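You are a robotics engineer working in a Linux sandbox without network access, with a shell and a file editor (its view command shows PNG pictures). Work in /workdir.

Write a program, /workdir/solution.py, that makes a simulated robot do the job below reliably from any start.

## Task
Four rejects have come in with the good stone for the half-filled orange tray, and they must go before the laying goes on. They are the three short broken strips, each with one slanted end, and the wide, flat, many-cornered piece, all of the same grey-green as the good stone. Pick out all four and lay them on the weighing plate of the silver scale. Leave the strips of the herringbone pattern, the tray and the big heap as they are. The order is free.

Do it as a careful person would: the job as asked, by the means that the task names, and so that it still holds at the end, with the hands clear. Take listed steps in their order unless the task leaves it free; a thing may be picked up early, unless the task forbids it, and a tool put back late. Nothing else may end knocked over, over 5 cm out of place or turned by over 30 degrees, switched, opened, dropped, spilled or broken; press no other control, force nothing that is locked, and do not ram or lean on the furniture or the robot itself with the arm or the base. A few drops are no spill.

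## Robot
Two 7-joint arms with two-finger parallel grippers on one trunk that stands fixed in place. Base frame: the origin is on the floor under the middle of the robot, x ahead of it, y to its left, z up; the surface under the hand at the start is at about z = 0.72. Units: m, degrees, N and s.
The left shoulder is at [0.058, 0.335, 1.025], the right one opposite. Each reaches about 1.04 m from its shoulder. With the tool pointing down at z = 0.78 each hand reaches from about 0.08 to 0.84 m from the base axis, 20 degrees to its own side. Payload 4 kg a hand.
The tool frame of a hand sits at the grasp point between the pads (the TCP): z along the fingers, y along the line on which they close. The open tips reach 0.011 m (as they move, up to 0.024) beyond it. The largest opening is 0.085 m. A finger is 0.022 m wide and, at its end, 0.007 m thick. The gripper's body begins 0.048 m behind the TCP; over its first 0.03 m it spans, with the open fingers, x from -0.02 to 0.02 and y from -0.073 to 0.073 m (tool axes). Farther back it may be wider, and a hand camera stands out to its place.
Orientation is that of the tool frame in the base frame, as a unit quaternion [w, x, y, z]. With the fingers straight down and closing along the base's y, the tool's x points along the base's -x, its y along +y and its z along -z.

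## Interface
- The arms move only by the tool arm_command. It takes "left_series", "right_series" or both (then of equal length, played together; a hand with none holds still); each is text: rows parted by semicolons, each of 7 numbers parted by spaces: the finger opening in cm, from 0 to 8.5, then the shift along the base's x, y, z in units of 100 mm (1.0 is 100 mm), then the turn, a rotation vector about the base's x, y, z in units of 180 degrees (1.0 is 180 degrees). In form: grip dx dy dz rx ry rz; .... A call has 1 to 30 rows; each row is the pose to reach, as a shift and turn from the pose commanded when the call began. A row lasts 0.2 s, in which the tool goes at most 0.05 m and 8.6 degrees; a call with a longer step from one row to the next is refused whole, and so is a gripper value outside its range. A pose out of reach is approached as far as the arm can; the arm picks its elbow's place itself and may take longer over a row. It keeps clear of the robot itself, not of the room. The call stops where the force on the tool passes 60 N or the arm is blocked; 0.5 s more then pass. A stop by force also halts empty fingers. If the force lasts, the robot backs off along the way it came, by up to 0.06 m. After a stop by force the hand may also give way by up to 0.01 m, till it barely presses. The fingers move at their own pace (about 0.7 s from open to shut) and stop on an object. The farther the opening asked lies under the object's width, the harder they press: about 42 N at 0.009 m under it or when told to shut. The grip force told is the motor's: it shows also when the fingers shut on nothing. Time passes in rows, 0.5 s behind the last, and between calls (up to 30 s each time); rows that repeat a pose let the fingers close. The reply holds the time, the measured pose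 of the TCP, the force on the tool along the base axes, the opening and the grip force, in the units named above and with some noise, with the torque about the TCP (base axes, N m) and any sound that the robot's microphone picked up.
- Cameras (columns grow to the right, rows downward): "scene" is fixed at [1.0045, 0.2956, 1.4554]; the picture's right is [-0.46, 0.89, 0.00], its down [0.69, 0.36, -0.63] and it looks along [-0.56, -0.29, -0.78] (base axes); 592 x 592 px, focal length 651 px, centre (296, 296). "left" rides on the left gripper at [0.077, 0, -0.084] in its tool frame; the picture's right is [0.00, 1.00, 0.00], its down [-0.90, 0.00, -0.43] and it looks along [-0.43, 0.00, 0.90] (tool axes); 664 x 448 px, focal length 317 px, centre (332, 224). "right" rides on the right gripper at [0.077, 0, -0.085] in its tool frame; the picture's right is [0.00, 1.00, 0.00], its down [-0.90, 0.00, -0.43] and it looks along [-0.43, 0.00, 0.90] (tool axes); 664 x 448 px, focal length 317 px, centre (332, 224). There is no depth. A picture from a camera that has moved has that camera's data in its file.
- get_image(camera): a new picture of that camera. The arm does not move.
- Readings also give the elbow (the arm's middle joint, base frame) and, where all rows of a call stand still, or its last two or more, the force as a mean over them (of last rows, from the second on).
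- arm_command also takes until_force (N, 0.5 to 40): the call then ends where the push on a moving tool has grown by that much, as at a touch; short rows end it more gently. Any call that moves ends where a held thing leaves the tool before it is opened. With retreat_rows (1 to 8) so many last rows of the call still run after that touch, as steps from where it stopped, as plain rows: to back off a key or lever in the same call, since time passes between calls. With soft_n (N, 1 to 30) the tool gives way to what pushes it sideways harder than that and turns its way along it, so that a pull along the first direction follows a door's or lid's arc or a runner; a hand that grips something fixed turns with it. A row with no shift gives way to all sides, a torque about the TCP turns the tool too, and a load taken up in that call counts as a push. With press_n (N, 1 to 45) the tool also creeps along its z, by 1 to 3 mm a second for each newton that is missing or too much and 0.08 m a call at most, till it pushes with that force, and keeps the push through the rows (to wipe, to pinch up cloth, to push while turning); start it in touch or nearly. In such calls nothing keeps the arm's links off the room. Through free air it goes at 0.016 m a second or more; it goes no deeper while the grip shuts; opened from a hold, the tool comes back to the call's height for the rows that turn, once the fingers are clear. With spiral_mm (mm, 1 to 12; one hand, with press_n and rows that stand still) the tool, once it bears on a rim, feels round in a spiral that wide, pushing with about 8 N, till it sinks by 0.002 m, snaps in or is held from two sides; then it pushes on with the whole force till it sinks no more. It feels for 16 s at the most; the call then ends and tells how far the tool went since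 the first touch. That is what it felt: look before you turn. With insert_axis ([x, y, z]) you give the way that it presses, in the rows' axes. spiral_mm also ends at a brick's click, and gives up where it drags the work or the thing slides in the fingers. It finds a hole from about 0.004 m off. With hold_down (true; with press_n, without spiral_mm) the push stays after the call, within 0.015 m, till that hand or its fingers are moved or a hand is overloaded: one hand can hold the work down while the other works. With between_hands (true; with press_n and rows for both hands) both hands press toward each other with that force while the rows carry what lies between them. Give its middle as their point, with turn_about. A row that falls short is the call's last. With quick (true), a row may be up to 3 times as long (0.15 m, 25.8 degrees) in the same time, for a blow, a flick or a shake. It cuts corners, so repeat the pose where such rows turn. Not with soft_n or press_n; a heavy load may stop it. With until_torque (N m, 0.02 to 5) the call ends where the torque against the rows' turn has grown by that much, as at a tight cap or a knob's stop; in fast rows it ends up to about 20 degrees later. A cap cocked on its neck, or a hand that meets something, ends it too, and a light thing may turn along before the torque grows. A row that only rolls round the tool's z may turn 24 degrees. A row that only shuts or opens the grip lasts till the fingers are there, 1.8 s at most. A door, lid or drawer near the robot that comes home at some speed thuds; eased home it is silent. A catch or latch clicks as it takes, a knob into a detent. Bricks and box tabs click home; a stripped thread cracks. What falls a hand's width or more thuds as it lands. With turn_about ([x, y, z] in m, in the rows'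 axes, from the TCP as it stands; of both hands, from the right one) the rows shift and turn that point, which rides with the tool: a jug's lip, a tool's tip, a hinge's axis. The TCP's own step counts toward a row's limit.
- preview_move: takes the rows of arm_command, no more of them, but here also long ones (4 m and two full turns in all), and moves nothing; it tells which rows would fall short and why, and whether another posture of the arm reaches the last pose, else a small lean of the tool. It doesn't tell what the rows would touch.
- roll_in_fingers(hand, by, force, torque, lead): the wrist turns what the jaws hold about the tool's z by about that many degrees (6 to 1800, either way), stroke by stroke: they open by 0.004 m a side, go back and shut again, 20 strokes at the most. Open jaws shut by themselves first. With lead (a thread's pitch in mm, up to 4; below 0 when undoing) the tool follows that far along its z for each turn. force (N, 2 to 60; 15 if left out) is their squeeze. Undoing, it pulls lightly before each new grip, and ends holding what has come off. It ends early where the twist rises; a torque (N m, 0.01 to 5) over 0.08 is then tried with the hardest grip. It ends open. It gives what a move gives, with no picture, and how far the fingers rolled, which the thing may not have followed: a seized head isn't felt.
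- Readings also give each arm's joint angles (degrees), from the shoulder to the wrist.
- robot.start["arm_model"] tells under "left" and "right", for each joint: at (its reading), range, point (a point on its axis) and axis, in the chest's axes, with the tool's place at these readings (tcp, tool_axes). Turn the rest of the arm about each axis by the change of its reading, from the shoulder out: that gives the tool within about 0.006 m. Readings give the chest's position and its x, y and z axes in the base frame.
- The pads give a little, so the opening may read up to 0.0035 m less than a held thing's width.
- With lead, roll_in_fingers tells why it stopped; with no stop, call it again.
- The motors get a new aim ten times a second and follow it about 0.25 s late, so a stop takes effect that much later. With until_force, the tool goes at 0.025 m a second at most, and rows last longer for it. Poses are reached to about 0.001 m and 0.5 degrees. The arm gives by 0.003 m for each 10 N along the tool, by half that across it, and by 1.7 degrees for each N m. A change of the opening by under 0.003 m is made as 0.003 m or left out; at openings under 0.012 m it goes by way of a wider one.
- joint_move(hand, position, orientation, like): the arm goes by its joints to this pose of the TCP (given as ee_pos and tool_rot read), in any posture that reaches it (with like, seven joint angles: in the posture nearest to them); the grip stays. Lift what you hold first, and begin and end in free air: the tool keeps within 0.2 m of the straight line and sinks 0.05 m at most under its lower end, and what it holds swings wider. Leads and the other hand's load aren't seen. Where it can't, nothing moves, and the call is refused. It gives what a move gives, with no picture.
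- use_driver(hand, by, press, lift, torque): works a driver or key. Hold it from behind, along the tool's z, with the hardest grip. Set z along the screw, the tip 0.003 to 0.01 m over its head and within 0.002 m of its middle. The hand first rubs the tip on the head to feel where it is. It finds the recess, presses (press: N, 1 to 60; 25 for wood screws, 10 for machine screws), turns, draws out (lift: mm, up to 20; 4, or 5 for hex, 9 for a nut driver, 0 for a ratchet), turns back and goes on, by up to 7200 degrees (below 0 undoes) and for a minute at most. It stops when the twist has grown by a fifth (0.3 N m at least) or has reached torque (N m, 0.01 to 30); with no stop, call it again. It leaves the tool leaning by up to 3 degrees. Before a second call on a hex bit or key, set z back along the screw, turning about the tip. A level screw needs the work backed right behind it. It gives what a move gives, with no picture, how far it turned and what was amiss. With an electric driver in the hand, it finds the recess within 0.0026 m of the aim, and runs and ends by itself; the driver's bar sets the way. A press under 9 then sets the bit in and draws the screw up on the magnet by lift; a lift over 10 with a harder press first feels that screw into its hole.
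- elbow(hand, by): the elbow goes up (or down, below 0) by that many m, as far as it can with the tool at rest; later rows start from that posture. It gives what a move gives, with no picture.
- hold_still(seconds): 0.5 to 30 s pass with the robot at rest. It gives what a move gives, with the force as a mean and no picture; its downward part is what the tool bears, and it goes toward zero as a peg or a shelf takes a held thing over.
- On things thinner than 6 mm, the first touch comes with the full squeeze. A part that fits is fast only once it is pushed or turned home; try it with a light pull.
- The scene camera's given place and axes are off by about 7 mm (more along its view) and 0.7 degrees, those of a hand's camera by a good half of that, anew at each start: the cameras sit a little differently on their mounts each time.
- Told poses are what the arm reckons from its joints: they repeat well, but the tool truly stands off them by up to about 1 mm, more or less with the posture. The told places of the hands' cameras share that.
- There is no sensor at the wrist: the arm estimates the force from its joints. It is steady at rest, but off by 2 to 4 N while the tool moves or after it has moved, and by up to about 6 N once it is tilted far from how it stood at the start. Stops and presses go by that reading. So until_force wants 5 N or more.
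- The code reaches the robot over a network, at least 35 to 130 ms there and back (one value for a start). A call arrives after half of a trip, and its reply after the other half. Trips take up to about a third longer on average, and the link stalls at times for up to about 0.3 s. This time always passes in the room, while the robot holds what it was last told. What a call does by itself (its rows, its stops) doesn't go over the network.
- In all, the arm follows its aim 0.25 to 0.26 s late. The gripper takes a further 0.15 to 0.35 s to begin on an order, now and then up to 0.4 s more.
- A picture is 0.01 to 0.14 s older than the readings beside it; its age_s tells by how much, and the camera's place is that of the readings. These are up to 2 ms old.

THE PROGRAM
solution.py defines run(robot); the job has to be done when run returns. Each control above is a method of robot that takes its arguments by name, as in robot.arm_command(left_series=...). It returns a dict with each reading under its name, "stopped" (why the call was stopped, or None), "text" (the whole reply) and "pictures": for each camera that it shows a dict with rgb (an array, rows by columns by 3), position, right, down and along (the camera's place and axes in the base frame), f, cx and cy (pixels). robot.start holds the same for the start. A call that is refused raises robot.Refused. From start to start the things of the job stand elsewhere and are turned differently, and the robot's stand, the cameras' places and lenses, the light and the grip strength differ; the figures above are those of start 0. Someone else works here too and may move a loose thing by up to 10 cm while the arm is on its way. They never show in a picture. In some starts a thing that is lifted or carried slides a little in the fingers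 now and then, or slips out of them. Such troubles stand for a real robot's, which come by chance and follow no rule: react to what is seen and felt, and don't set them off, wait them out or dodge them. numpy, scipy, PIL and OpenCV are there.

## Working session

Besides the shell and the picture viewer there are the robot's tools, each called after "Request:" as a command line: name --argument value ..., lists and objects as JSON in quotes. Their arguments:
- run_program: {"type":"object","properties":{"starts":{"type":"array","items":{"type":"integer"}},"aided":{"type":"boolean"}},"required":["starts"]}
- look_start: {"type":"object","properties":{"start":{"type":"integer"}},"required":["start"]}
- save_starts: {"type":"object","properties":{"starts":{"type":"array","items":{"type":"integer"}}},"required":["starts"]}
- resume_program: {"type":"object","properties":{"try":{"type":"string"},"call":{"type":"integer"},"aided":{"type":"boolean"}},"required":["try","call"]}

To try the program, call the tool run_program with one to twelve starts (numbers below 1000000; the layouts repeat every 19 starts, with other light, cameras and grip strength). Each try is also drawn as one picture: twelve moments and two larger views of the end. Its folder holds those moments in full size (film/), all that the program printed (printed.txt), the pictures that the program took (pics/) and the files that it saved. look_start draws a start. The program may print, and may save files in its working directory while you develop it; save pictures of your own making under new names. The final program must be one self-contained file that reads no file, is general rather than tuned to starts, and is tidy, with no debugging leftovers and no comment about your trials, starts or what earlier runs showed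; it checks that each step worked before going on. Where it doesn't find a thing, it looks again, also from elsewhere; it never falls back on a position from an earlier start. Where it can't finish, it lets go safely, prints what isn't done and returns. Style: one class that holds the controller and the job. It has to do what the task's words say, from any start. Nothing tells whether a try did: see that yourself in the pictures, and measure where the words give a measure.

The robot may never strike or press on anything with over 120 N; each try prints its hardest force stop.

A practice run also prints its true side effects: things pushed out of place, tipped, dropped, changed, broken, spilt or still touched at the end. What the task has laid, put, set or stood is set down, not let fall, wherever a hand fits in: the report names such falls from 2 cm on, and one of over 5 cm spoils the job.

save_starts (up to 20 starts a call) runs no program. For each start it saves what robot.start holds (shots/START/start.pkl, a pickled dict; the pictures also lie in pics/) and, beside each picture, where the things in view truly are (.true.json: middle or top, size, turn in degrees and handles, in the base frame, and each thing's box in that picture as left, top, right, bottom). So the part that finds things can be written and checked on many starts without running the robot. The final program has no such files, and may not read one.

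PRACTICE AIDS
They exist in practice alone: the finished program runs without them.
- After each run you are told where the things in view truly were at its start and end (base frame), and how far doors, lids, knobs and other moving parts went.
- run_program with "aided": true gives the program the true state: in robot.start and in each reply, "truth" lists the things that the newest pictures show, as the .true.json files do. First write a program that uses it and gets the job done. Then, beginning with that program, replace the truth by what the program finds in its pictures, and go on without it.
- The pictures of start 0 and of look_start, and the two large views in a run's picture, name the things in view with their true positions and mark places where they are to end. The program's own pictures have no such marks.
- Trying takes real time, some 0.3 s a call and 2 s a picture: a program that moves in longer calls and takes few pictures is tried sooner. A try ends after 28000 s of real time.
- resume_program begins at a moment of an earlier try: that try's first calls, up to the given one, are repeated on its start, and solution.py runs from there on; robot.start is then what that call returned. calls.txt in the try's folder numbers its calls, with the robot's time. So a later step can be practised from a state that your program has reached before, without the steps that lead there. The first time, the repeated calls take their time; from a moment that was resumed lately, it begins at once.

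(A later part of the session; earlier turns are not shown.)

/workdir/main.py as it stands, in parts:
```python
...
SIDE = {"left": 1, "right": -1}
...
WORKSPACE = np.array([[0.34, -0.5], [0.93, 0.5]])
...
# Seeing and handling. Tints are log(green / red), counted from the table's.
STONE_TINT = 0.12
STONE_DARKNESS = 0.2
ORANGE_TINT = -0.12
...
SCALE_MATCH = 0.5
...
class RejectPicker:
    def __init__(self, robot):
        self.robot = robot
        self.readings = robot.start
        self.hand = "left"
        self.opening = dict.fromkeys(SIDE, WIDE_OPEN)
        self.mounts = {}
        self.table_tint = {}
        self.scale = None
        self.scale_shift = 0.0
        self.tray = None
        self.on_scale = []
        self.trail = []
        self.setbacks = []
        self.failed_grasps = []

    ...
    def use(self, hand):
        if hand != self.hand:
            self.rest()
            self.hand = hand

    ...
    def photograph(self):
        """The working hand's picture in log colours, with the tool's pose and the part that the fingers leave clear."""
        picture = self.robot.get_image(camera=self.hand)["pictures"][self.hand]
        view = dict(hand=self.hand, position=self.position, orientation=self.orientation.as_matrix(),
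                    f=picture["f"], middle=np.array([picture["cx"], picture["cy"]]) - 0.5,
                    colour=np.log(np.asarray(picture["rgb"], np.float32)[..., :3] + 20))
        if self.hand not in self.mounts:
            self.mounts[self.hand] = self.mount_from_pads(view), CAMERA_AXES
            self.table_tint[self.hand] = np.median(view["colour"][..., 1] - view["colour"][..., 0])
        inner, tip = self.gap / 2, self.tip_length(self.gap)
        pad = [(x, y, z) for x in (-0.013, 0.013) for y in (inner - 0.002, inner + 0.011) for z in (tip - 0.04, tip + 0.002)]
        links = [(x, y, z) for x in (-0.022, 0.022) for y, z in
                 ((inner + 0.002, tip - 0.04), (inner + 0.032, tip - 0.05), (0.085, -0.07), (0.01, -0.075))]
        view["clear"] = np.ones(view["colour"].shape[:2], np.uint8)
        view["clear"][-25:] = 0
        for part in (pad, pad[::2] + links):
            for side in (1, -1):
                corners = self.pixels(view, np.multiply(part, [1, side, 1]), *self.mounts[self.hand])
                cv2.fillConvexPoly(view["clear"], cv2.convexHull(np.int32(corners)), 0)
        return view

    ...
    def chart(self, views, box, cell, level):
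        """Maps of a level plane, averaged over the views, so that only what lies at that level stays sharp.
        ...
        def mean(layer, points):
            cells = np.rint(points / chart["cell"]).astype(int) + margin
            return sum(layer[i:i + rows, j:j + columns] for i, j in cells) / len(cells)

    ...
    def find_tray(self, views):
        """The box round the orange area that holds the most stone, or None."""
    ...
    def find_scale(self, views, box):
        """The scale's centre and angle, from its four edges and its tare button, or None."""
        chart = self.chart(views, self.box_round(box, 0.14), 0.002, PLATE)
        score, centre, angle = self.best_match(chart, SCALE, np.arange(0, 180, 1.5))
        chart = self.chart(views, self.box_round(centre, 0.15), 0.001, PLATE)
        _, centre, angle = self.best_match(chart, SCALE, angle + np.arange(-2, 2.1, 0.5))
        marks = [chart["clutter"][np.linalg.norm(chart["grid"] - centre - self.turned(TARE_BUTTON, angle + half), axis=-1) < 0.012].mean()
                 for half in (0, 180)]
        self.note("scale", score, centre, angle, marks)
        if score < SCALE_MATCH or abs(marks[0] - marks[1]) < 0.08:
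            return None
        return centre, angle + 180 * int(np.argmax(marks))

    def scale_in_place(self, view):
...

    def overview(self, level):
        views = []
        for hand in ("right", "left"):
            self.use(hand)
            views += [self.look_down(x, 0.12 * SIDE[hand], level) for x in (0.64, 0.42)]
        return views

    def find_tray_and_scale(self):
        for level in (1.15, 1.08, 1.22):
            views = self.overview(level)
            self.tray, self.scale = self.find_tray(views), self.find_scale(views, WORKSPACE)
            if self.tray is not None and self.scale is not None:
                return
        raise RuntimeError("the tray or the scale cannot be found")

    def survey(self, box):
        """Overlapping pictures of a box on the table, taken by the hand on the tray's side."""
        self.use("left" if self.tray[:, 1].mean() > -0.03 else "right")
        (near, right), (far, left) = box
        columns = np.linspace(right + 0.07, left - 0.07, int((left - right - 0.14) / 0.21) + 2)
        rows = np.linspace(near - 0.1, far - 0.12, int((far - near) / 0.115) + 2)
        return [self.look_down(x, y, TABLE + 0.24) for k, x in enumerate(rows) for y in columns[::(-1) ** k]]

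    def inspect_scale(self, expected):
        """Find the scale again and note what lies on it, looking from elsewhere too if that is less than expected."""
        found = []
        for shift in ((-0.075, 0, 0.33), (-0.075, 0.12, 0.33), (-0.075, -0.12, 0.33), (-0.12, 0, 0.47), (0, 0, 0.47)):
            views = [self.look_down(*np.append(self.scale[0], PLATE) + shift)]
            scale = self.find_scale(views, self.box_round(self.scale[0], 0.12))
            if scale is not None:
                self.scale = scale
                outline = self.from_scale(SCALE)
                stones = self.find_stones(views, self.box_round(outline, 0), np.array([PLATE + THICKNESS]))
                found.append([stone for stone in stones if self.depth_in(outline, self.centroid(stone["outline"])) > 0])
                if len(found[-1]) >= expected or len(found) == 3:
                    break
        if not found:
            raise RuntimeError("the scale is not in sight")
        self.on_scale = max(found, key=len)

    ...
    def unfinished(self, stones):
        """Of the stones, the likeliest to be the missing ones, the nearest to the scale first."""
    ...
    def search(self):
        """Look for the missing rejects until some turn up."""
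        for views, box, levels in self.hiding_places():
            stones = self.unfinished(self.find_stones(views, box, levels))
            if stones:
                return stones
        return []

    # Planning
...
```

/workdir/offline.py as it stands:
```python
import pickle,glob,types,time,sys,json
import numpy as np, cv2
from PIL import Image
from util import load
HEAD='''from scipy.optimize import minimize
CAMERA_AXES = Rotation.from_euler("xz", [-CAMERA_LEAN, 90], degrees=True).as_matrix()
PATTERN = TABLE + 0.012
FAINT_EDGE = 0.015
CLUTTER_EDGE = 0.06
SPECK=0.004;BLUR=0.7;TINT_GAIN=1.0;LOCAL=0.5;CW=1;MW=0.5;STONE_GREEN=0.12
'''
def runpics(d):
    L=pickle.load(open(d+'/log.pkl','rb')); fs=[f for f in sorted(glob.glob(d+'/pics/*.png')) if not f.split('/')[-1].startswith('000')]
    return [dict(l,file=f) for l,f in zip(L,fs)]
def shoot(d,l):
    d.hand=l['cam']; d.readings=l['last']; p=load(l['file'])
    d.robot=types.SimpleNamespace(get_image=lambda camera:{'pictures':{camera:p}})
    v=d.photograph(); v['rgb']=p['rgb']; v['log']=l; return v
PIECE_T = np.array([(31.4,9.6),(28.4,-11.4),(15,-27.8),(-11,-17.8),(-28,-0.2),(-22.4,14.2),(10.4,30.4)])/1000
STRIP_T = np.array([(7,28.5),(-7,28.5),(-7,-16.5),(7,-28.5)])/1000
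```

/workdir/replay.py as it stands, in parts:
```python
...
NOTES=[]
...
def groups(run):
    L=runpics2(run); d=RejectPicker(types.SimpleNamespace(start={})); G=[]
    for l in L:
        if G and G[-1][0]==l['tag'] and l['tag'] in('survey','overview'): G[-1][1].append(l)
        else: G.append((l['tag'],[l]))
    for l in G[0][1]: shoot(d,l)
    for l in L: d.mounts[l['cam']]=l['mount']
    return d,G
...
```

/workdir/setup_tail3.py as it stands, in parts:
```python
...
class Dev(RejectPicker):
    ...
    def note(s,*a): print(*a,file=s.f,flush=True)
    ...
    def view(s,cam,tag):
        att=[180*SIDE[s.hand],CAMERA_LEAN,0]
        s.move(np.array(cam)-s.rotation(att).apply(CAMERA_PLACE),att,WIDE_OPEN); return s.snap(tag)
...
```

```bash
cd /workdir && export OMP_NUM_THREADS=1 && cp main.py main_v3.py && cat ed.py && python - <<'E'
s=open('main.py').read()
def rep(a,b):
    global s
    assert s.count(a)==1,a
    s=s.replace(a,b)
rep('''STONE_TINT = 0.12
''','''OVEREXPOSED = 190
STONE_TINT = 0.12
''')
rep('''        self.hand = "left"
        self.opening =''','''        self.hand = self.lookout = "left"
        self.opening =''')
rep('''        self.table_tint = {}
''','''        self.table_tint = {}
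        self.brightness = {}
''')
rep('''view["colour"][..., 1] - view["colour"][..., 0])
        inner''','''view["colour"][..., 1] - view["colour"][..., 0])
            self.brightness[self.hand] = np.median(picture["rgb"])
        inner''')
rep('''        """The scale's centre and angle, from its four edges and its tare button, or None."""''',
'''        """The scale's centre and angle from its four edges, or None. At first sight its tare button tells the front."""''')
rep('''        marks = [chart["clutter"]''','''        self.note("scale", score, centre, angle)
        if score < SCALE_MATCH:
            return None
        if self.scale is not None:
            return centre, angle + 180 * round((self.scale[1] - angle) / 180)
        marks = [chart["clutter"]''')
rep('''        self.note("scale", score, centre, angle, marks)
        if score < SCALE_MATCH or abs(marks[0] - marks[1]) < 0.08:
            return None
        return centre, angle + 180 * int(np.argmax(marks))
''','''        self.note("marks", marks)
        return (centre, angle + 180 * int(np.argmax(marks))) if abs(marks[0] - marks[1]) > 0.08 else None
''')
rep('''    def overview(self, level):
        views = []
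''','''    def overview(self, level):
        """Pictures of the table from both hands, less those of a camera that is overexposed."""
        views = []
''')
rep('''for x in (0.64, 0.42)]
        return views

    def find_tray_and_scale(self):
''','''for x in (0.64, 0.42)]
        limit = max(OVEREXPOSED, min(self.brightness.values()))
        self.note("brightness", self.brightness)
        return [view for view in views if self.brightness[view["hand"]] <= limit]

    def find_tray_and_scale(self):
        """Also chooses the lookout: of the hands that see well, the one on the tray's side."""
''')
rep('''            if self.tray is not None and self.scale is not None:
                return
''','''            if self.tray is not None and self.scale is not None:
                self.lookout = max((view["hand"] for view in views), key=lambda hand: SIDE[hand] * (self.tray[:, 1].mean() + 0.03))
                return
''')
rep('''        """Overlapping pictures of a box on the table, taken by the hand on the tray's side."""
        self.use("left" if self.tray[:, 1].mean() > -0.03 else "right")
''','''        """Overlapping pictures of a box on the table."""
        self.use(self.lookout)
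''')
rep('''        found = []
        for shift in''','''        self.use(self.lookout)
        found = []
        for shift in''')
rep('''        """Look for the missing rejects until some turn up."""''','''        """Look for the missing rejects until some turn up; failing that, they are those that lie badly on the scale."""''')
rep('''                return stones
        return []
''','''                return stones
        return self.unfinished(self.on_scale)
''')
open('main.py','w').write(s)
E
cat > t14.py <<'E'
from replay import *
for run in sorted(glob.glob('runs/027_*'))+sorted(glob.glob('runs/032_*'))+sorted(glob.glob('runs/011_*')):
    d,G=groups(run); out=[]
    for hands in(('left','right'),('left',),('right',)):
        V=[v for v in views(d,G[0]) if v['hand'] in hands]; d.scale=None; NOTES.clear()
        t=d.find_tray(V); sc=d.find_scale(V,WORKSPACE)
        out.append('%s %s %s %s |'%(None if t is None else np.int32(t.ravel()*100),NOTES[0].split()[1][:4],None if sc is None else np.int32(np.append(sc[0]*1000,sc[1])),''.join(NOTES[1].split()[1:]).replace('0.',' .') if len(NOTES)>1 else ''))
    print(run[-3:],*out)
E
python t14.py
```

```text
class Ed:
    def __init__(s,f='main.py'): s.f=f; s.t=open(f).read()
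    def rep(s,a,b,n=1):
        assert s.t.count(a)==n,(a,s.t.count(a)); s.t=s.t.replace(a,b)
    def between(s,a,b,new):
        i=s.t.index(a); j=s.t.index(b,i); s.t=s.t[:i]+new+s.t[j:]
    def save(s):
        import ast; ast.parse(s.t); open(s.f,'w').write(s.t)
100 [ 68 -16  93  19] 0.88 [ 529 -100    0] [ .6136 .0061] | [ 68 -16  93  19] 0.76 [531 -98   0] [ .5946 .0097] | [ 68 -16  93  18] 1.00 [ 528 -101    0] [ .6266 .0022] |
101 [ 68 -11  93  24] 0.98 [531 -48   0] [ .5428 .0048] | [ 69 -11  93  24] 0.97 [533 -48   0] [ .6242 .0053] | [ 68 -11  93  24] 1.00 [531 -47   0] [ .5565 .0048] |
102 [ 74 -11  93  24] 0.79 [580 -49   0] [ .5308 .0096] | [ 74 -11  93  24] 1.03 [584 -49   0] [ .5026 .0124] | [ 74 -11  93  24] 1.06 [580 -48   0] [ .6146 .0066] |
103 [ 68 -16  93  19] 0.92 [531 -99   0] [ .5698 .0041] | [ 68 -16  93  19] 0.86 [531 -99   0] [ .6042 .0042] | [ 68 -16  93  19] 0.98 [531 -98   0] [ .5581 .004] |
104 [ 68 -16  93  19] 0.94 [530 -98   0] [ .54 .0032] | [ 68 -16  93  19] 0.87 [ 531 -100    0] [ .525 .002] | [ 68 -16  93  19] 0.93 [529 -97   0] [ .6056 .004] |
105 [ 68 -16  93  19] 0.93 [529 -98   0] [ .5683 .0035] | [ 68 -15  93  19] 0.96 [530 -98   1] [ .5874 .003] | [ 68 -16  93  19] 1.05 [528 -98   0] [ .5915 .0039] |
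106 [ 68 -16  93  19] 0.84 [529 -98   0] [ .5722 .0038] | [ 68 -15  93  19] 0.90 [532 -98   1] [ .5871 .0048] | [ 68 -16  93  19] 0.94 [528 -98   0] [ .5943 .0025] |
107 [ 69 -16  93  19] 0.92 [532 -97   0] [ .4933 .0029] | [ 69 -15  93  19] 0.99 [534 -96   0] [ .549 .003] | [ 68 -16  93  19] 0.82 [531 -98   0] [ .496 .0026] |
108 [ 68 -16  93  19] 0.76 [528 -98   0] [ .5406 .0048] | [ 69 -15  93  19] 0.95 [533 -97   0] [ .6106 .0038] | [ 68 -16  93  19] 1.02 [528 -99   0] [ .5889 .0061] |
109 [ 68 -16  93  19] 0.90 [530 -98   0] [ .5873 .0031] | [ 68 -16  93  19] 1.02 [532 -98  -1] [ .5203 .0033] | [ 68 -16  93  19] 1.05 [529 -98   0] [ .6122 .0025] |
110 [ 68 -16  93  19] 0.96 [531 -99   0] [ .5905 .0022] | [ 68 -15  93  19] 0.99 [532 -98   0] [ .5696 .0018] | [ 68 -16  93  19] 0.88 [ 531 -100    0] [ .5679 .0027] |
111 [ 68 -16  93  19] 0.94 [531 -98   0] [ .5513 .0031] | [ 68 -15  93  19] 0.95 [532 -98   1] [ .5834 .0017] | [ 68 -16  93  19] 0.93 [531 -98   0] [ .5532 .0045] |
130 [ 68 -16  93  19] 0.99 [530 -98  -1] [ .5582 .0016] | [ 68 -16  93  19] 0.74 [531 -98  -1] [ .4436 .0015] | [ 68 -16  93  19] 1.12 [530 -98   0] [ .6338 .0017] |
131 [ 68 -16  93  19] 0.85 [ 531 -100    0] [ .6079 .0024] | [ 69 -16  93  19] 1.01 [532 -99   0] [ .6299 .0028] | [ 68 -16  93  18] 1.07 [ 530 -101    0] [ .62 .002] |
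132 [ 69 -16  93  19] 0.97 [531 -98   0] [ .6123 .0029] | [ 69 -16  93  19] 0.88 [533 -98   0] [ .6144 .003] | [ 68 -16  93  19] 0.96 [531 -98   0] [ .6287 .0028] |
133 [ 68 -11  93  24] 0.77 [532 -48 359] [ .0072 .5506] | [ 68 -11  93  24] 0.89 [533 -48   0] [ .6026 .0107] | [ 68 -11  93  24] 0.96 [530 -47   1] [ .5424 .003] |
134 [ 74 -11  93  23] 0.84 [580 -48   0] [ .5654 .0138] | [ 74 -11  93  24] 0.93 [581 -48   0] [ .5752 .0211] | [ 73 -11  93  23] 0.83 [579 -49   1] [ .5328 .0065] |
135 [ 68 -16  93  19] 0.83 [530 -99   0] [ .5542 .0018] | [ 68 -15  93  19] 1.01 [531 -98   0] [ .557 .002] | [ 68 -16  93  18] 0.91 [ 529 -101    0] [ .5732 .0017] |
rt0 [ 68 -11  93  24] 0.76 [532 -49 360] [ .0062 .56] | [ 69 -11  93  24] 0.90 [533 -48   0] [ .6456 .0099] | [ 68 -11  93  23] 0.93 [530 -51   0] [ .5867 .0029] |
rt1 [ 73 -11  93  23] 0.64 [582 -50   0] [ .432 .0084] | [ 74 -11  93  24] 0.95 [582 -50   0] [ .4785 .0127] | [ 73 -11  93  23] 0.89 [577 -50   0] [ .5817 .0038] |
rt2 [ 69 -16  93  19] 0.93 [531 -98   0] [ .5452 .0024] | [ 68 -15  93  19] 1.02 [532 -98   0] [ .6201 .002] | [ 69 -16  93  18] 0.94 [531 -98   0] [ .5489 .0026] |
```

```bash
cd /workdir && cat main.py dev_tail.py > solution.py
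```

```text
(no output)
```

Request:
run_program --starts '[900001,4517,15,5053,5001,5094]'

```text
start 900001: the program ran to its end; ended at 292 s after 124 calls; force stops 0; side effects: none; picture: runs/041_start900001/film.png
truly, at the start (base frame, m): broken stone strip middle [0.728, 0.108, 0.729], turned -90.0 degrees; bench scale pan top [0.548, -0.1, 0.738], turned -90.0 degrees; broken stone strip middle [0.732, 0.017, 0.728], turned -90.0 degrees; broken stone strip middle [0.738, -0.073, 0.729], turned -90.0 degrees; broken stone piece middle [0.818, 0.041, 0.736], turned -90.0 degrees; bench scale tare button middle [0.444, -0.155, 0.739], slid to -0.0 (shut 0.0, open 0.002); bench scale middle [0.53, -0.1, 0.729], turned -90.0 degrees; laid stone strip middle [0.783, 0.145, 0.728], turned -42.0 degrees; laid stone strip middle [0.774, 0.092, 0.728], turned 48.0 degrees; laid stone strip middle [0.807, 0.147, 0.728], turned -42.0 degrees; laid stone strip middle [0.798, 0.093, 0.728], turned 48.0 degrees; laid stone strip middle [0.831, 0.148, 0.728], turned -42.0 degrees; laid stone strip middle [0.822, 0.095, 0.728], turned 48.0 degrees; laid stone strip middle [0.789, 0.04, 0.728], turned -42.0 degrees; laid stone strip middle [0.855, 0.149, 0.728], turned -42.0 degrees; laid stone strip middle [0.846, 0.096, 0.728], turned 48.0 degrees
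truly, at the end (base frame, m): broken stone strip middle [0.58, -0.139, 0.742], turned -91.0 degrees; bench scale pan top [0.548, -0.1, 0.738], turned -90.0 degrees; broken stone strip middle [0.549, -0.138, 0.742], turned -89.0 degrees; broken stone strip middle [0.516, -0.139, 0.742], turned -90.0 degrees; broken stone piece middle [0.547, -0.067, 0.742], turned -89.0 degrees; bench scale tare button middle [0.444, -0.155, 0.739], slid to -0.0 (shut 0.0, open 0.002); bench scale middle [0.53, -0.1, 0.729], turned -90.0 degrees
truly, parts that move: bench scale tare button slides from 0 (shut) to 2 (open) mm: -0 at the start, -0 to -0 on the way, -0 at the end
All four rejects lie on the weighing plate.

start 4517: the program ran to its end; ended at 314 s after 167 calls; force stops 0; side effects: none; picture: runs/041_start4517/film.png
truly, at the start (base frame, m): broken stone strip middle [0.728, 0.108, 0.729], turned -90.0 degrees; bench scale pan top [0.548, -0.1, 0.738], turned -90.0 degrees; broken stone strip middle [0.732, 0.017, 0.728], turned -90.0 degrees; broken stone strip middle [0.738, -0.073, 0.729], turned -90.0 degrees; broken stone piece middle [0.818, 0.041, 0.736], turned -90.0 degrees; bench scale tare button middle [0.444, -0.155, 0.739], slid to -0.0 (shut 0.0, open 0.002); bench scale middle [0.53, -0.1, 0.729], turned -90.0 degrees; laid stone strip middle [0.783, 0.145, 0.728], turned -42.0 degrees; laid stone strip middle [0.774, 0.092, 0.728], turned 48.0 degrees; laid stone strip middle [0.807, 0.147, 0.728], turned -42.0 degrees; laid stone strip middle [0.785, -0.118, 0.728], turned 48.0 degrees; laid stone strip middle [0.798, 0.093, 0.728], turned 48.0 degrees; laid stone strip middle [0.831, 0.148, 0.728], turned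 -42.0 degrees; laid stone strip middle [0.794, -0.065, 0.728], turned -42.0 degrees; laid stone strip middle [0.809, -0.117, 0.728], turned 48.0 degrees; laid stone strip middle [0.78, -0.013, 0.728], turned 48.0 degrees
truly, at the end (base frame, m): broken stone strip middle [0.549, -0.137, 0.742], turned -90.0 degrees; bench scale pan top [0.548, -0.1, 0.738], turned -90.0 degrees; broken stone strip middle [0.569, -0.142, 0.742], turned -91.0 degrees; broken stone strip middle [0.517, -0.137, 0.742], turned -89.0 degrees; broken stone piece middle [0.549, -0.068, 0.742], turned -90.0 degrees; bench scale tare button middle [0.444, -0.155, 0.739], slid to -0.0 (shut 0.0, open 0.002); bench scale middle [0.53, -0.1, 0.729], turned -90.0 degrees
truly, parts that move: bench scale tare button slides from 0 (shut) to 2 (open) mm: -0 at the start, -0 to -0 on the way, -0 at the end
The strip needs another go: stopped in row 9 (left hand): the held thing left the tool; the commanded pose is now the measured one
All four rejects lie on the weighing plate.

start 15: the program ran to its end; ended at 240 s after 115 calls; force stops 0; side effects: none; picture: runs/041_start15/film.png
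truly, at the start (base frame, m): broken stone strip middle [0.728, 0.108, 0.729], turned -90.0 degrees; bench scale pan top [0.548, -0.1, 0.738], turned -90.0 degrees; broken stone strip middle [0.732, 0.018, 0.728], turned -90.0 degrees; broken stone strip middle [0.738, -0.073, 0.729], turned -90.0 degrees; broken stone piece middle [0.818, 0.042, 0.736], turned -90.0 degrees; bench scale tare button middle [0.444, -0.155, 0.739], slid to -0.0 (shut 0.0, open 0.002); bench scale middle [0.53, -0.1, 0.729], turned -90.0 degrees; laid stone strip middle [0.785, -0.118, 0.728], turned 48.0 degrees; laid stone strip middle [0.809, -0.117, 0.728], turned 48.0 degrees; laid stone strip middle [0.794, -0.065, 0.728], turned -42.0 degrees; laid stone strip middle [0.833, -0.115, 0.728], turned 48.0 degrees; laid stone strip middle [0.78, -0.013, 0.728], turned 48.0 degrees; laid stone strip middle [0.818, -0.063, 0.728], turned -42.0 degrees; laid stone strip middle [0.783, 0.145, 0.728], turned -42.0 degrees; laid stone strip middle [0.856, -0.114, 0.728], turned 48.0 degrees; laid stone strip middle [0.803, -0.012, 0.728], turned 48.0 degrees
truly, at the end (base frame, m): broken stone strip middle [0.582, -0.137, 0.742], turned -90.0 degrees; bench scale pan top [0.548, -0.1, 0.738], turned -90.0 degrees; broken stone strip middle [0.551, -0.137, 0.742], turned -90.0 degrees; broken stone strip middle [0.518, -0.137, 0.742], turned -90.0 degrees; broken stone piece middle [0.548, -0.067, 0.742], turned -90.0 degrees; bench scale tare button middle [0.444, -0.155, 0.739], slid to -0.0 (shut 0.0, open 0.002); bench scale middle [0.53, -0.1, 0.729], turned -90.0 degrees
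truly, parts that move: bench scale tare button slides from 0 (shut) to 2 (open) mm: -0 at the start, -0 to -0 on the way, -0 at the end
All four rejects lie on the weighing plate.

start 5053: the program ran to its end; ended at 234 s after 116 calls; force stops 0; side effects: strip was pushed out of place; strip was pushed out of place; picture: runs/041_start5053/film.png
truly, at the start (base frame, m): broken stone strip middle [0.728, 0.108, 0.729], turned -90.0 degrees; bench scale pan top [0.548, -0.1, 0.738], turned -90.0 degrees; broken stone strip middle [0.732, 0.017, 0.728], turned -90.0 degrees; broken stone strip middle [0.738, -0.073, 0.729], turned -90.0 degrees; broken stone piece middle [0.818, 0.041, 0.736], turned -90.0 degrees; bench scale middle [0.53, -0.1, 0.729], turned -90.0 degrees; bench scale tare button middle [0.444, -0.155, 0.739], slid to -0.0 (shut 0.0, open 0.002); laid stone strip middle [0.783, 0.145, 0.728], turned -42.0 degrees; laid stone strip middle [0.774, 0.092, 0.728], turned 48.0 degrees; laid stone strip middle [0.785, -0.118, 0.728], turned 48.0 degrees; laid stone strip middle [0.807, 0.147, 0.728], turned -42.0 degrees; laid stone strip middle [0.798, 0.093, 0.728], turned 48.0 degrees; laid stone strip middle [0.809, -0.117, 0.728], turned 48.0 degrees; laid stone strip middle [0.789, 0.04, 0.728], turned -42.0 degrees; laid stone strip middle [0.831, 0.148, 0.728], turned -42.0 degrees; laid stone strip middle [0.822, 0.095, 0.728], turned 48.0 degrees
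truly, at the end (base frame, m): broken stone strip middle [0.58, -0.141, 0.742], turned -92.0 degrees; bench scale pan top [0.548, -0.1, 0.738], turned -90.0 degrees; broken stone strip middle [0.549, -0.137, 0.742], turned -91.0 degrees; broken stone strip middle [0.517, -0.137, 0.742], turned -89.0 degrees; broken stone piece middle [0.547, -0.068, 0.742], turned -91.0 degrees; bench scale tare button middle [0.444, -0.155, 0.739], slid to -0.0 (shut 0.0, open 0.002); bench scale middle [0.53, -0.1, 0.729], turned -90.0 degrees
truly, parts that move: bench scale tare button slides from 0 (shut) to 2 (open) mm: -0 at the start, -0 to -0 on the way, -0 at the end
All four rejects lie on the weighing plate.

start 5001: the program ran to its end; ended at 230 s after 106 calls; force stops 0; side effects: none; picture: runs/041_start5001/film.png
truly, at the start (base frame, m): broken stone strip middle [0.778, 0.158, 0.729], turned -90.0 degrees; bench scale pan top [0.598, -0.05, 0.738], turned -90.0 degrees; broken stone strip middle [0.782, 0.067, 0.728], turned -90.0 degrees; broken stone strip middle [0.788, -0.023, 0.729], turned -90.0 degrees; broken stone piece middle [0.868, 0.091, 0.736], turned -90.0 degrees; bench scale tare button middle [0.494, -0.105, 0.739], slid to -0.0 (shut 0.0, open 0.002); bench scale middle [0.58, -0.05, 0.729], turned -90.0 degrees; laid stone strip middle [0.833, 0.195, 0.728], turned -42.0 degrees; laid stone strip middle [0.824, 0.142, 0.728], turned 48.0 degrees; laid stone strip middle [0.857, 0.197, 0.728], turned -42.0 degrees; laid stone strip middle [0.848, 0.143, 0.728], turned 48.0 degrees; laid stone strip middle [0.839, 0.09, 0.728], turned -42.0 degrees; laid stone strip middle [0.881, 0.198, 0.728], turned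 -42.0 degrees; laid stone strip middle [0.872, 0.145, 0.728], turned 48.0 degrees; laid stone strip middle [0.863, 0.092, 0.728], turned -42.0 degrees; laid stone strip middle [0.83, 0.037, 0.728], turned 48.0 degrees
truly, at the end (base frame, m): broken stone strip middle [0.631, -0.087, 0.742], turned -90.0 degrees; bench scale pan top [0.598, -0.05, 0.738], turned -90.0 degrees; broken stone strip middle [0.6, -0.086, 0.742], turned -91.0 degrees; broken stone strip middle [0.568, -0.089, 0.742], turned -89.0 degrees; broken stone piece middle [0.598, -0.016, 0.742], turned -90.0 degrees; bench scale tare button middle [0.494, -0.105, 0.739], slid to -0.0 (shut 0.0, open 0.002); bench scale middle [0.58, -0.05, 0.729], turned -90.0 degrees
truly, parts that move: bench scale tare button slides from 0 (shut) to 2 (open) mm: -0 at the start, -0 to -0 on the way, -0 at the end
All four rejects lie on the weighing plate.

start 5094: the program ran to its end; ended at 237 s after 117 calls; force stops 0; side effects: none; picture: runs/041_start5094/film.png
truly, at the start (base frame, m): broken stone strip middle [0.728, 0.108, 0.729], turned -90.0 degrees; bench scale pan top [0.548, -0.1, 0.738], turned -90.0 degrees; broken stone strip middle [0.732, 0.017, 0.728], turned -90.0 degrees; broken stone strip middle [0.738, -0.073, 0.729], turned -90.0 degrees; broken stone piece middle [0.818, 0.041, 0.736], turned -90.0 degrees; bench scale tare button middle [0.444, -0.155, 0.739], slid to -0.0 (shut 0.0, open 0.002); bench scale middle [0.53, -0.1, 0.729], turned -90.0 degrees; laid stone strip middle [0.785, -0.118, 0.728], turned 48.0 degrees; laid stone strip middle [0.783, 0.145, 0.728], turned -42.0 degrees; laid stone strip middle [0.774, 0.092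, 0.728], turned 48.0 degrees; laid stone strip middle [0.809, -0.117, 0.728], turned 48.0 degrees; laid stone strip middle [0.794, -0.065, 0.728], turned -42.0 degrees; laid stone strip middle [0.798, 0.093, 0.728], turned 48.0 degrees; laid stone strip middle [0.807, 0.147, 0.728], turned -42.0 degrees; laid stone strip middle [0.78, -0.013, 0.728], turned 48.0 degrees; laid stone strip middle [0.789, 0.04, 0.728], turned -42.0 degrees
truly, at the end (base frame, m): broken stone strip middle [0.581, -0.138, 0.742], turned -90.0 degrees; bench scale pan top [0.548, -0.1, 0.738], turned -90.0 degrees; broken stone strip middle [0.547, -0.138, 0.742], turned -91.0 degrees; broken stone strip middle [0.517, -0.139, 0.742], turned -89.0 degrees; broken stone piece middle [0.546, -0.067, 0.742], turned -90.0 degrees; bench scale tare button middle [0.444, -0.155, 0.739], slid to -0.0 (shut 0.0, open 0.002); bench scale middle [0.53, -0.1, 0.729], turned -90.0 degrees
truly, parts that move: bench scale tare button slides from 0 (shut) to 2 (open) mm: -0 at the start, -0 to -0 on the way, -0 at the end
All four rejects lie on the weighing plate.
```

```bash
cd /workdir && for d in runs/035_*; do echo $d; grep -h "brightness" $d/notes.txt; awk '$2=="cand"&&$4>0.2{printf "%s ",$4} $2=="scale"{printf "[%s] ",$3} $2=="close"{printf "C%s ",$3} $2=="in"{printf "T%s ",$5}' $d/notes.txt; echo; done
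```

```text
runs/035_*
grep: runs/035_*/notes.txt: No such file or directory
awk: fatal: cannot open file `runs/035_*/notes.txt' for reading: No such file or directory
```

```bash
cd /workdir && d=runs/041_start5053; grep -v "cand\|scale" $d/notes.txt | cut -c1-200; echo; grep -v "look_down\|rest" $d/moves.txt | cut -c1-190
```

```text
 27.6 brightness {right=251 left=148}
 27.6 marks [0.5677 0.0083]
 73.5 close 0.9887 [0.0009 -0.0021] 0
 73.5 grasp strip {cost=0.2706 hand=right attitude=[-90 4 0] direction=0 point=[0.7389 -0.071] width=0.014}
 81.2 top 0.7333 0.732
 87.9 down [-0.0003 -0.0002 -0]
 89.3 shut [-0.0003 -0.0003 0.0001] 0.0144
 94.0 in place 83 1
116.7 close 0.9202 [-0.0011 -0.0011] 1
116.7 grasp strip {cost=0.205 hand=left attitude=[91 10 0] direction=1 point=[0.7319 0.02] width=0.014}
124.8 top 0.732 0.732
130.5 down [-0.0004 -0.0004 0]
131.4 shut [-0.004 -0.0016 -0.001] 0.0147
137.6 in place 117 0.9915
155.1 close 0.9181 [0.0034 0.0039] 1
155.1 grasp strip {cost=0.045 hand=left attitude=[91 0 0] direction=1 point=[0.7324 0.115] width=0.014}
163.0 top 0.7341 0.732
168.0 down [0.0003 0 -0.0008]
169.4 shut [0.0003 0.0008 0.0007] 0.0144
175.6 in place 122 1
192.3 close 0.8417 [0.0033 0.0028] 0
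192.3 grasp piece {cost=0.9916 hand=left attitude=[135 20 0] direction=45 point=[0.8239 0.0456] width=0.0488}
200.2 top 0.7403 0.74
205.4 down [-0.0004 0 -0]
206.8 shut [-0.0006 0.0004 0.0004] 0.0504
214.7 in place 137 0.9562

 73.5 r move<approach<transfer [0.738 -0.0721 0.8087] miss [-0.3  0.1  0.2] datt [ 0.2 -0.3 -0.2] F [0.4, -1.2, -0.4] gap 0.0851 0.0 
 75.1 r move<feel_top<pick [0.7389 -0.0617 0.7866] miss [ 0.6 -0.2  0. ] datt [-0.2  0.1  0.1] F [0.7, -0.7, -0.7] gap 0.0 30.8 
 76.2 r move<feel_top<pick [0.7389 -0.0617 0.7686] miss [-0.5 -0.1  0.2] datt [0.2 0.1 0.1] F [-0.3, 0.4, 2.1] gap 0.0 30.8 
 80.1 r feel_down<feel_top<pick [0.7389 -0.0617 0.7476] miss [-0.3  0.1 10.3] datt [ 0.1 -0.  -0.1] F [-0.1, -1.3, 0.0] gap 0.0 30.5 stopped in row 16 (right hand): the force on the tool cha
 81.2 r rise<feel_top<pick [0.7386 -0.0616 0.7699] miss [-0.1 -0.2  0.2] datt [0. 0. 0.] F [0.0, -0.9, -1.2] gap 0.0 31.2 
 82.2 r move<pick<transfer [0.7389 -0.0704 0.7712] miss [-0.3 -0.1 -0.9] datt [ 0.1 -0.  -0.1] F [0.0, 0.6, -1.3] gap 0.0248 0.0 
 83.3 r move<pick<transfer [0.7389 -0.0704 0.7632] miss [0.6 0.4 0.1] datt [ 0.1 -0.  -0.1] F [0.3, -1.3, 0.6] gap 0.0248 0.1 
 84.2 r move<pick<transfer [0.7389 -0.0704 0.7632] miss [-0.1  0.1  1. ] datt [-0.4 -0.  -0.1] F [-0.2, -0.4, -0.1] gap 0.0248 0.0 
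 85.2 r move<pick<transfer [0.7389 -0.0704 0.7632] miss [-0.2 -0.1 -0.6] datt [0.2 0.1 0.4] F [-0.4, -0.5, 0.7] gap 0.0248 0.0 
 87.9 r feel_down<pick<transfer [0.7389 -0.0704 0.7532] miss [-0.3 -0.2 -0. ] datt [ 0.1 -0.  -0.1] F [-0.1, -0.5, 1.4] gap 0.0248 0.1 
 89.3 r pick<transfer<attempt [0.7386 -0.0706 0.7532] miss [ 0.  -0.1  0.1] datt [ 0.1 -0.  -0.1] F [0.0, -0.6, 1.5] gap 0.0144 42.1 
 91.1 r move<carry<transfer [0.7389 -0.0704 0.7859] miss [ 0.1 -0.   0.2] datt [-0.4 -0.  -0.1] F [-0.8, -1.5, -1.8] gap 0.0144 41.9 
 94.0 r move<carry<transfer [0.517 -0.1345 0.7859] miss [ 0.3  0.4 -0.2] datt [-0.  -0.1  0.2] F [-0.6, -1.3, -0.9] gap 0.0144 41.5 
 99.2 r set_down<transfer<attempt [0.5173 -0.1341 0.7557] miss [ 0.2 -0.3 11.3] datt [0.1 0.  0. ] F [-0.1, -1.9, 0.7] gap 0.0144 41.8 stopped in row 23 (right hand): the force on the tool c
100.7 r rise<let_go<set_down [0.5175 -0.1344 0.7685] miss [ 0.2  0.  -0.5] datt [0. 0. 0.] F [0.1, -1.1, 0.2] gap 0.0243 0.0 
102.4 r rise<attempt<clear_rejects [0.5177 -0.1344 0.808] miss [-0.3  0.5  0.7] datt [0. 0. 0.] F [-1.4, 0.0, -1.0] gap 0.0243 0.0 
116.7 l move<approach<transfer [0.733 0.0292 0.8085] miss [0.8 0.1 0. ] datt [ 0.4 -0.2  0.1] F [2.0, 0.8, -0.3] gap 0.0851 0.0 
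118.2 l move<feel_top<pick [0.732 0.0133 0.7874] miss [ 0.1  0.3 -0.1] datt [-0.2 -0.1 -0.1] F [1.8, 0.5, -1.5] gap 0.0 31.8 
119.3 l move<feel_top<pick [0.732 0.0133 0.7694] miss [-0.4  0.1  0.6] datt [-0.2 -0.1 -0.3] F [2.3, 0.5, -0.8] gap 0.0 32.7 
123.7 l feel_down<feel_top<pick [0.732 0.0133 0.7484] miss [ 0.5 -0.1  9.1] datt [-0.1  0.1  0.3] F [1.8, 0.6, 0.1] gap 0.0 31.9 stopped in row 19 (left hand): the force on the tool changed 
124.8 l rise<feel_top<pick [0.7325 0.0132 0.7695] miss [-0.9 -0.2 -0.5] datt [0. 0. 0.] F [2.2, 0.5, -0.4] gap 0.0 32.1 
126.2 l move<pick<transfer [0.7319 0.0185 0.7708] miss [-0.2 -0.   0.5] datt [ 0.3 -0.1 -0. ] F [1.6, -0.4, -0.6] gap 0.0248 0.1 
127.6 l move<pick<transfer [0.7319 0.0185 0.7628] miss [ 0.5 -0.   0.4] datt [-0.2 -0.1 -0.3] F [1.0, -0.8, 0.3] gap 0.0248 0.1 
130.5 l feel_down<pick<transfer [0.7319 0.0185 0.7528] miss [-0.4 -0.4  0. ] datt [-0.3  0.1  0.3] F [0.5, -0.5, 0.9] gap 0.0248 0.1 
131.4 l pick<transfer<attempt [0.7315 0.0181 0.7528] miss [-3.6 -1.2 -1. ] datt [ 0.8 -0.   0.4] F [-5.0, -0.1, 0.7] gap 0.0147 41.9 
133.2 l move<carry<transfer [0.7319 0.0185 0.7867] miss [3.9 1.7 0.6] datt [-0.6  0.3 -0.5] F [1.6, 1.5, 0.0] gap 0.0144 42.2 
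134.1 l move<carry<transfer [0.7319 0.0185 0.7867] miss [-0.2  0.3 -0.5] datt [-0.1  0.1  0.2] F [2.6, 1.4, -0.9] gap 0.0144 41.9 
137.6 l move<carry<transfer [0.5491 -0.1368 0.7867] miss [ 0.  -0.2  0.8] datt [-0.  -0.2 -0.2] F [2.4, -0.3, 0.0] gap 0.0144 41.6 
142.9 l set_down<transfer<attempt [0.5491 -0.137 0.7575] miss [0.3 0.1 8.5] datt [ 0.2  0.1 -0.1] F [1.1, 0.6, 3.0] gap 0.0144 41.7 stopped in row 24 (left hand): the force on the tool chang
144.4 l rise<let_go<set_down [0.5494 -0.1369 0.7675] miss [ 0.  -0.3 -0.3] datt [0. 0. 0.] F [1.1, 0.8, 1.9] gap 0.024 0.0 
146.1 l rise<attempt<clear_rejects [0.5494 -0.1372 0.8072] miss [-0.2  0.1  0.5] datt [0. 0. 0.] F [0.1, 0.0, -1.4] gap 0.024 0.0 
155.1 l move<approach<transfer [0.729 0.1111 0.8087] miss [-0.6 -0.4 -0.9] datt [ 0.2 -0.2  0.1] F [0.7, 1.3, 0.0] gap 0.0851 0.1 
156.7 l move<feel_top<pick [0.7324 0.115 0.7859] miss [0.3 0.3 0.6] datt [-0.4  0.3 -0.2] F [0.4, 0.2, 1.6] gap 0.0 14.7 
157.8 l move<feel_top<pick [0.7324 0.115 0.7679] miss [-0.4 -0.9  0.1] datt [ 0.1 -0.2 -0.1] F [1.0, 1.4, 1.1] gap 0.0 30.8 
161.8 l feel_down<feel_top<pick [0.7324 0.115 0.7469] miss [ 0.8  0.1 11.1] datt [ 0.1 -0.2 -0.1] F [0.9, 1.1, 1.3] gap 0.0 32.1 stopped in row 17 (left hand): the force on the tool changed 
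163.0 l rise<feel_top<pick [0.7332 0.1151 0.77] miss [-0.6  0.5 -0.3] datt [0. 0. 0.] F [0.4, 1.5, -1.3] gap 0.0 30.8 
163.9 l move<pick<transfer [0.7324 0.115 0.7713] miss [ 0.2 -0.4 -0.2] datt [0.1 0.4 0.2] F [0.7, 1.2, -0.2] gap 0.0248 0.0 
165.0 l move<pick<transfer [0.7324 0.115 0.7633] miss [-0.3 -0.2  0.3] datt [-0.4 -0.2 -0.2] F [0.9, 0.6, 1.4] gap 0.0248 0.1 
168.0 l feel_down<pick<transfer [0.7324 0.115 0.7533] miss [ 0.3  0.  -0.8] datt [ 0.1 -0.2 -0.1] F [1.2, 1.0, 1.0] gap 0.0248 0.0 
169.4 l pick<transfer<attempt [0.7327 0.115 0.7525] miss [0.  0.8 1.5] datt [0.1 0.2 0.1] F [1.6, 1.1, 3.0] gap 0.0144 41.5 
171.0 l move<carry<transfer [0.7324 0.115 0.7852] miss [-0.4 -0.1 -1.4] datt [0.1 0.2 0.1] F [1.4, -0.7, 0.6] gap 0.0144 41.4 
175.6 l move<carry<transfer [0.5798 -0.1363 0.7852] miss [-0.3 -0.3  0.3] datt [-0.3  0.   0.2] F [-0.1, 0.5, 0.2] gap 0.0144 42.1 
181.1 l set_down<transfer<attempt [0.5795 -0.1366 0.7555] miss [ 0.7 -0.3 12.3] datt [ 0.2 -0.2 -0.1] F [0.7, 1.5, 2.0] gap 0.0144 41.6 stopped in row 24 (left hand): the force on the tool c
182.0 l rise<let_go<set_down [0.5802 -0.1369 0.7693] miss [ 0.2  0.2 -0.4] datt [-0.   0.1 -0.1] F [1.4, 1.4, 1.2] gap 0.0243 0.0 
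183.7 l rise<attempt<clear_rejects [0.5804 -0.1367 0.8089] miss [-0.2 -0.1  0.3] datt [0. 0. 0.] F [2.7, 1.0, 0.1] gap 0.0243 0.0 
192.3 l move<approach<transfer [0.8081 0.0553 0.812] miss [-0.4 -0.8  0.2] datt [-0.2 -0.1 -0.4] F [0.8, 0.3, -0.2] gap 0.0851 0.1 
193.7 l move<feel_top<pick [0.8255 0.0441 0.7962] miss [0.4 0.7 0.3] datt [ 0.2 -0.   0.1] F [1.3, 1.1, -0.6] gap 0.0 34.1 
194.8 l move<feel_top<pick [0.8255 0.0441 0.7782] miss [-0.7 -0.2  0.3] datt [-0.4  0.   0.1] F [0.5, 1.0, -0.4] gap 0.0 33.6 
199.1 l feel_down<feel_top<pick [0.8255 0.0441 0.7572] miss [0.5 0.  9.3] datt [ 0.1 -0.1  0.1] F [1.2, 0.5, 1.5] gap 0.0 32.2 stopped in row 19 (left hand): the force on the tool changed by
200.2 l rise<feel_top<pick [0.826 0.0441 0.7785] miss [-0.4 -0.4 -0.7] datt [ 0.1  0.1 -0. ] F [1.5, 0.3, -1.2] gap 0.0 33.9 
201.3 l move<pick<transfer [0.8247 0.0448 0.7769] miss [0.3 0.4 0.2] datt [ 0.2  0.1 -0.3] F [0.9, 0.3, -1.1] gap 0.0653 0.0 
202.7 l move<pick<transfer [0.8247 0.0448 0.7689] miss [-0.  -0.3 -0.1] datt [-0.4 -0.1  0.2] F [1.0, 0.9, -0.5] gap 0.0653 0.1 
205.4 l feel_down<pick<transfer [0.8247 0.0448 0.7589] miss [-0.4  0.  -0. ] datt [ 0.1 -0.1  0.1] F [2.2, 0.8, 0.2] gap 0.0653 0.0 
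206.8 l pick<transfer<attempt [0.8243 0.0448 0.7589] miss [-0.2  0.4  0.4] datt [ 0.2  0.1 -0.3] F [1.7, 0.2, -0.7] gap 0.0504 38.2 
208.4 l move<carry<transfer [0.8247 0.0448 0.7847] miss [ 0.3 -0.3 -0.1] datt [ 0.2 -0.2  0.2] F [2.3, -0.2, -1.2] gap 0.0504 38.5 
214.7 l move<carry<transfer [0.5494 -0.0667 0.7847] miss [-0.6  0.6  0.4] datt [-0.3  0.3 -0.2] F [2.1, -0.1, -0.8] gap 0.0504 38.0 
220.3 l set_down<transfer<attempt [0.5488 -0.0661 0.7551] miss [ 0.8 -0.6 10.1] datt [0. 0. 0.] F [0.9, 0.8, 1.1] gap 0.0504 38.1 stopped in row 25 (left hand): the force on the tool changed
221.7 l rise<let_go<set_down [0.5496 -0.0667 0.7667] miss [-0.2  0.   0. ] datt [0. 0. 0.] F [1.0, 0.3, -0.6] gap 0.06 0.1 
223.4 l rise<attempt<clear_rejects [0.5494 -0.0667 0.8067] miss [ 0.1 -0.2 -0.1] datt [0. 0. 0.] F [0.2, 0.6, -1.0] gap 0.06 0.1 
```

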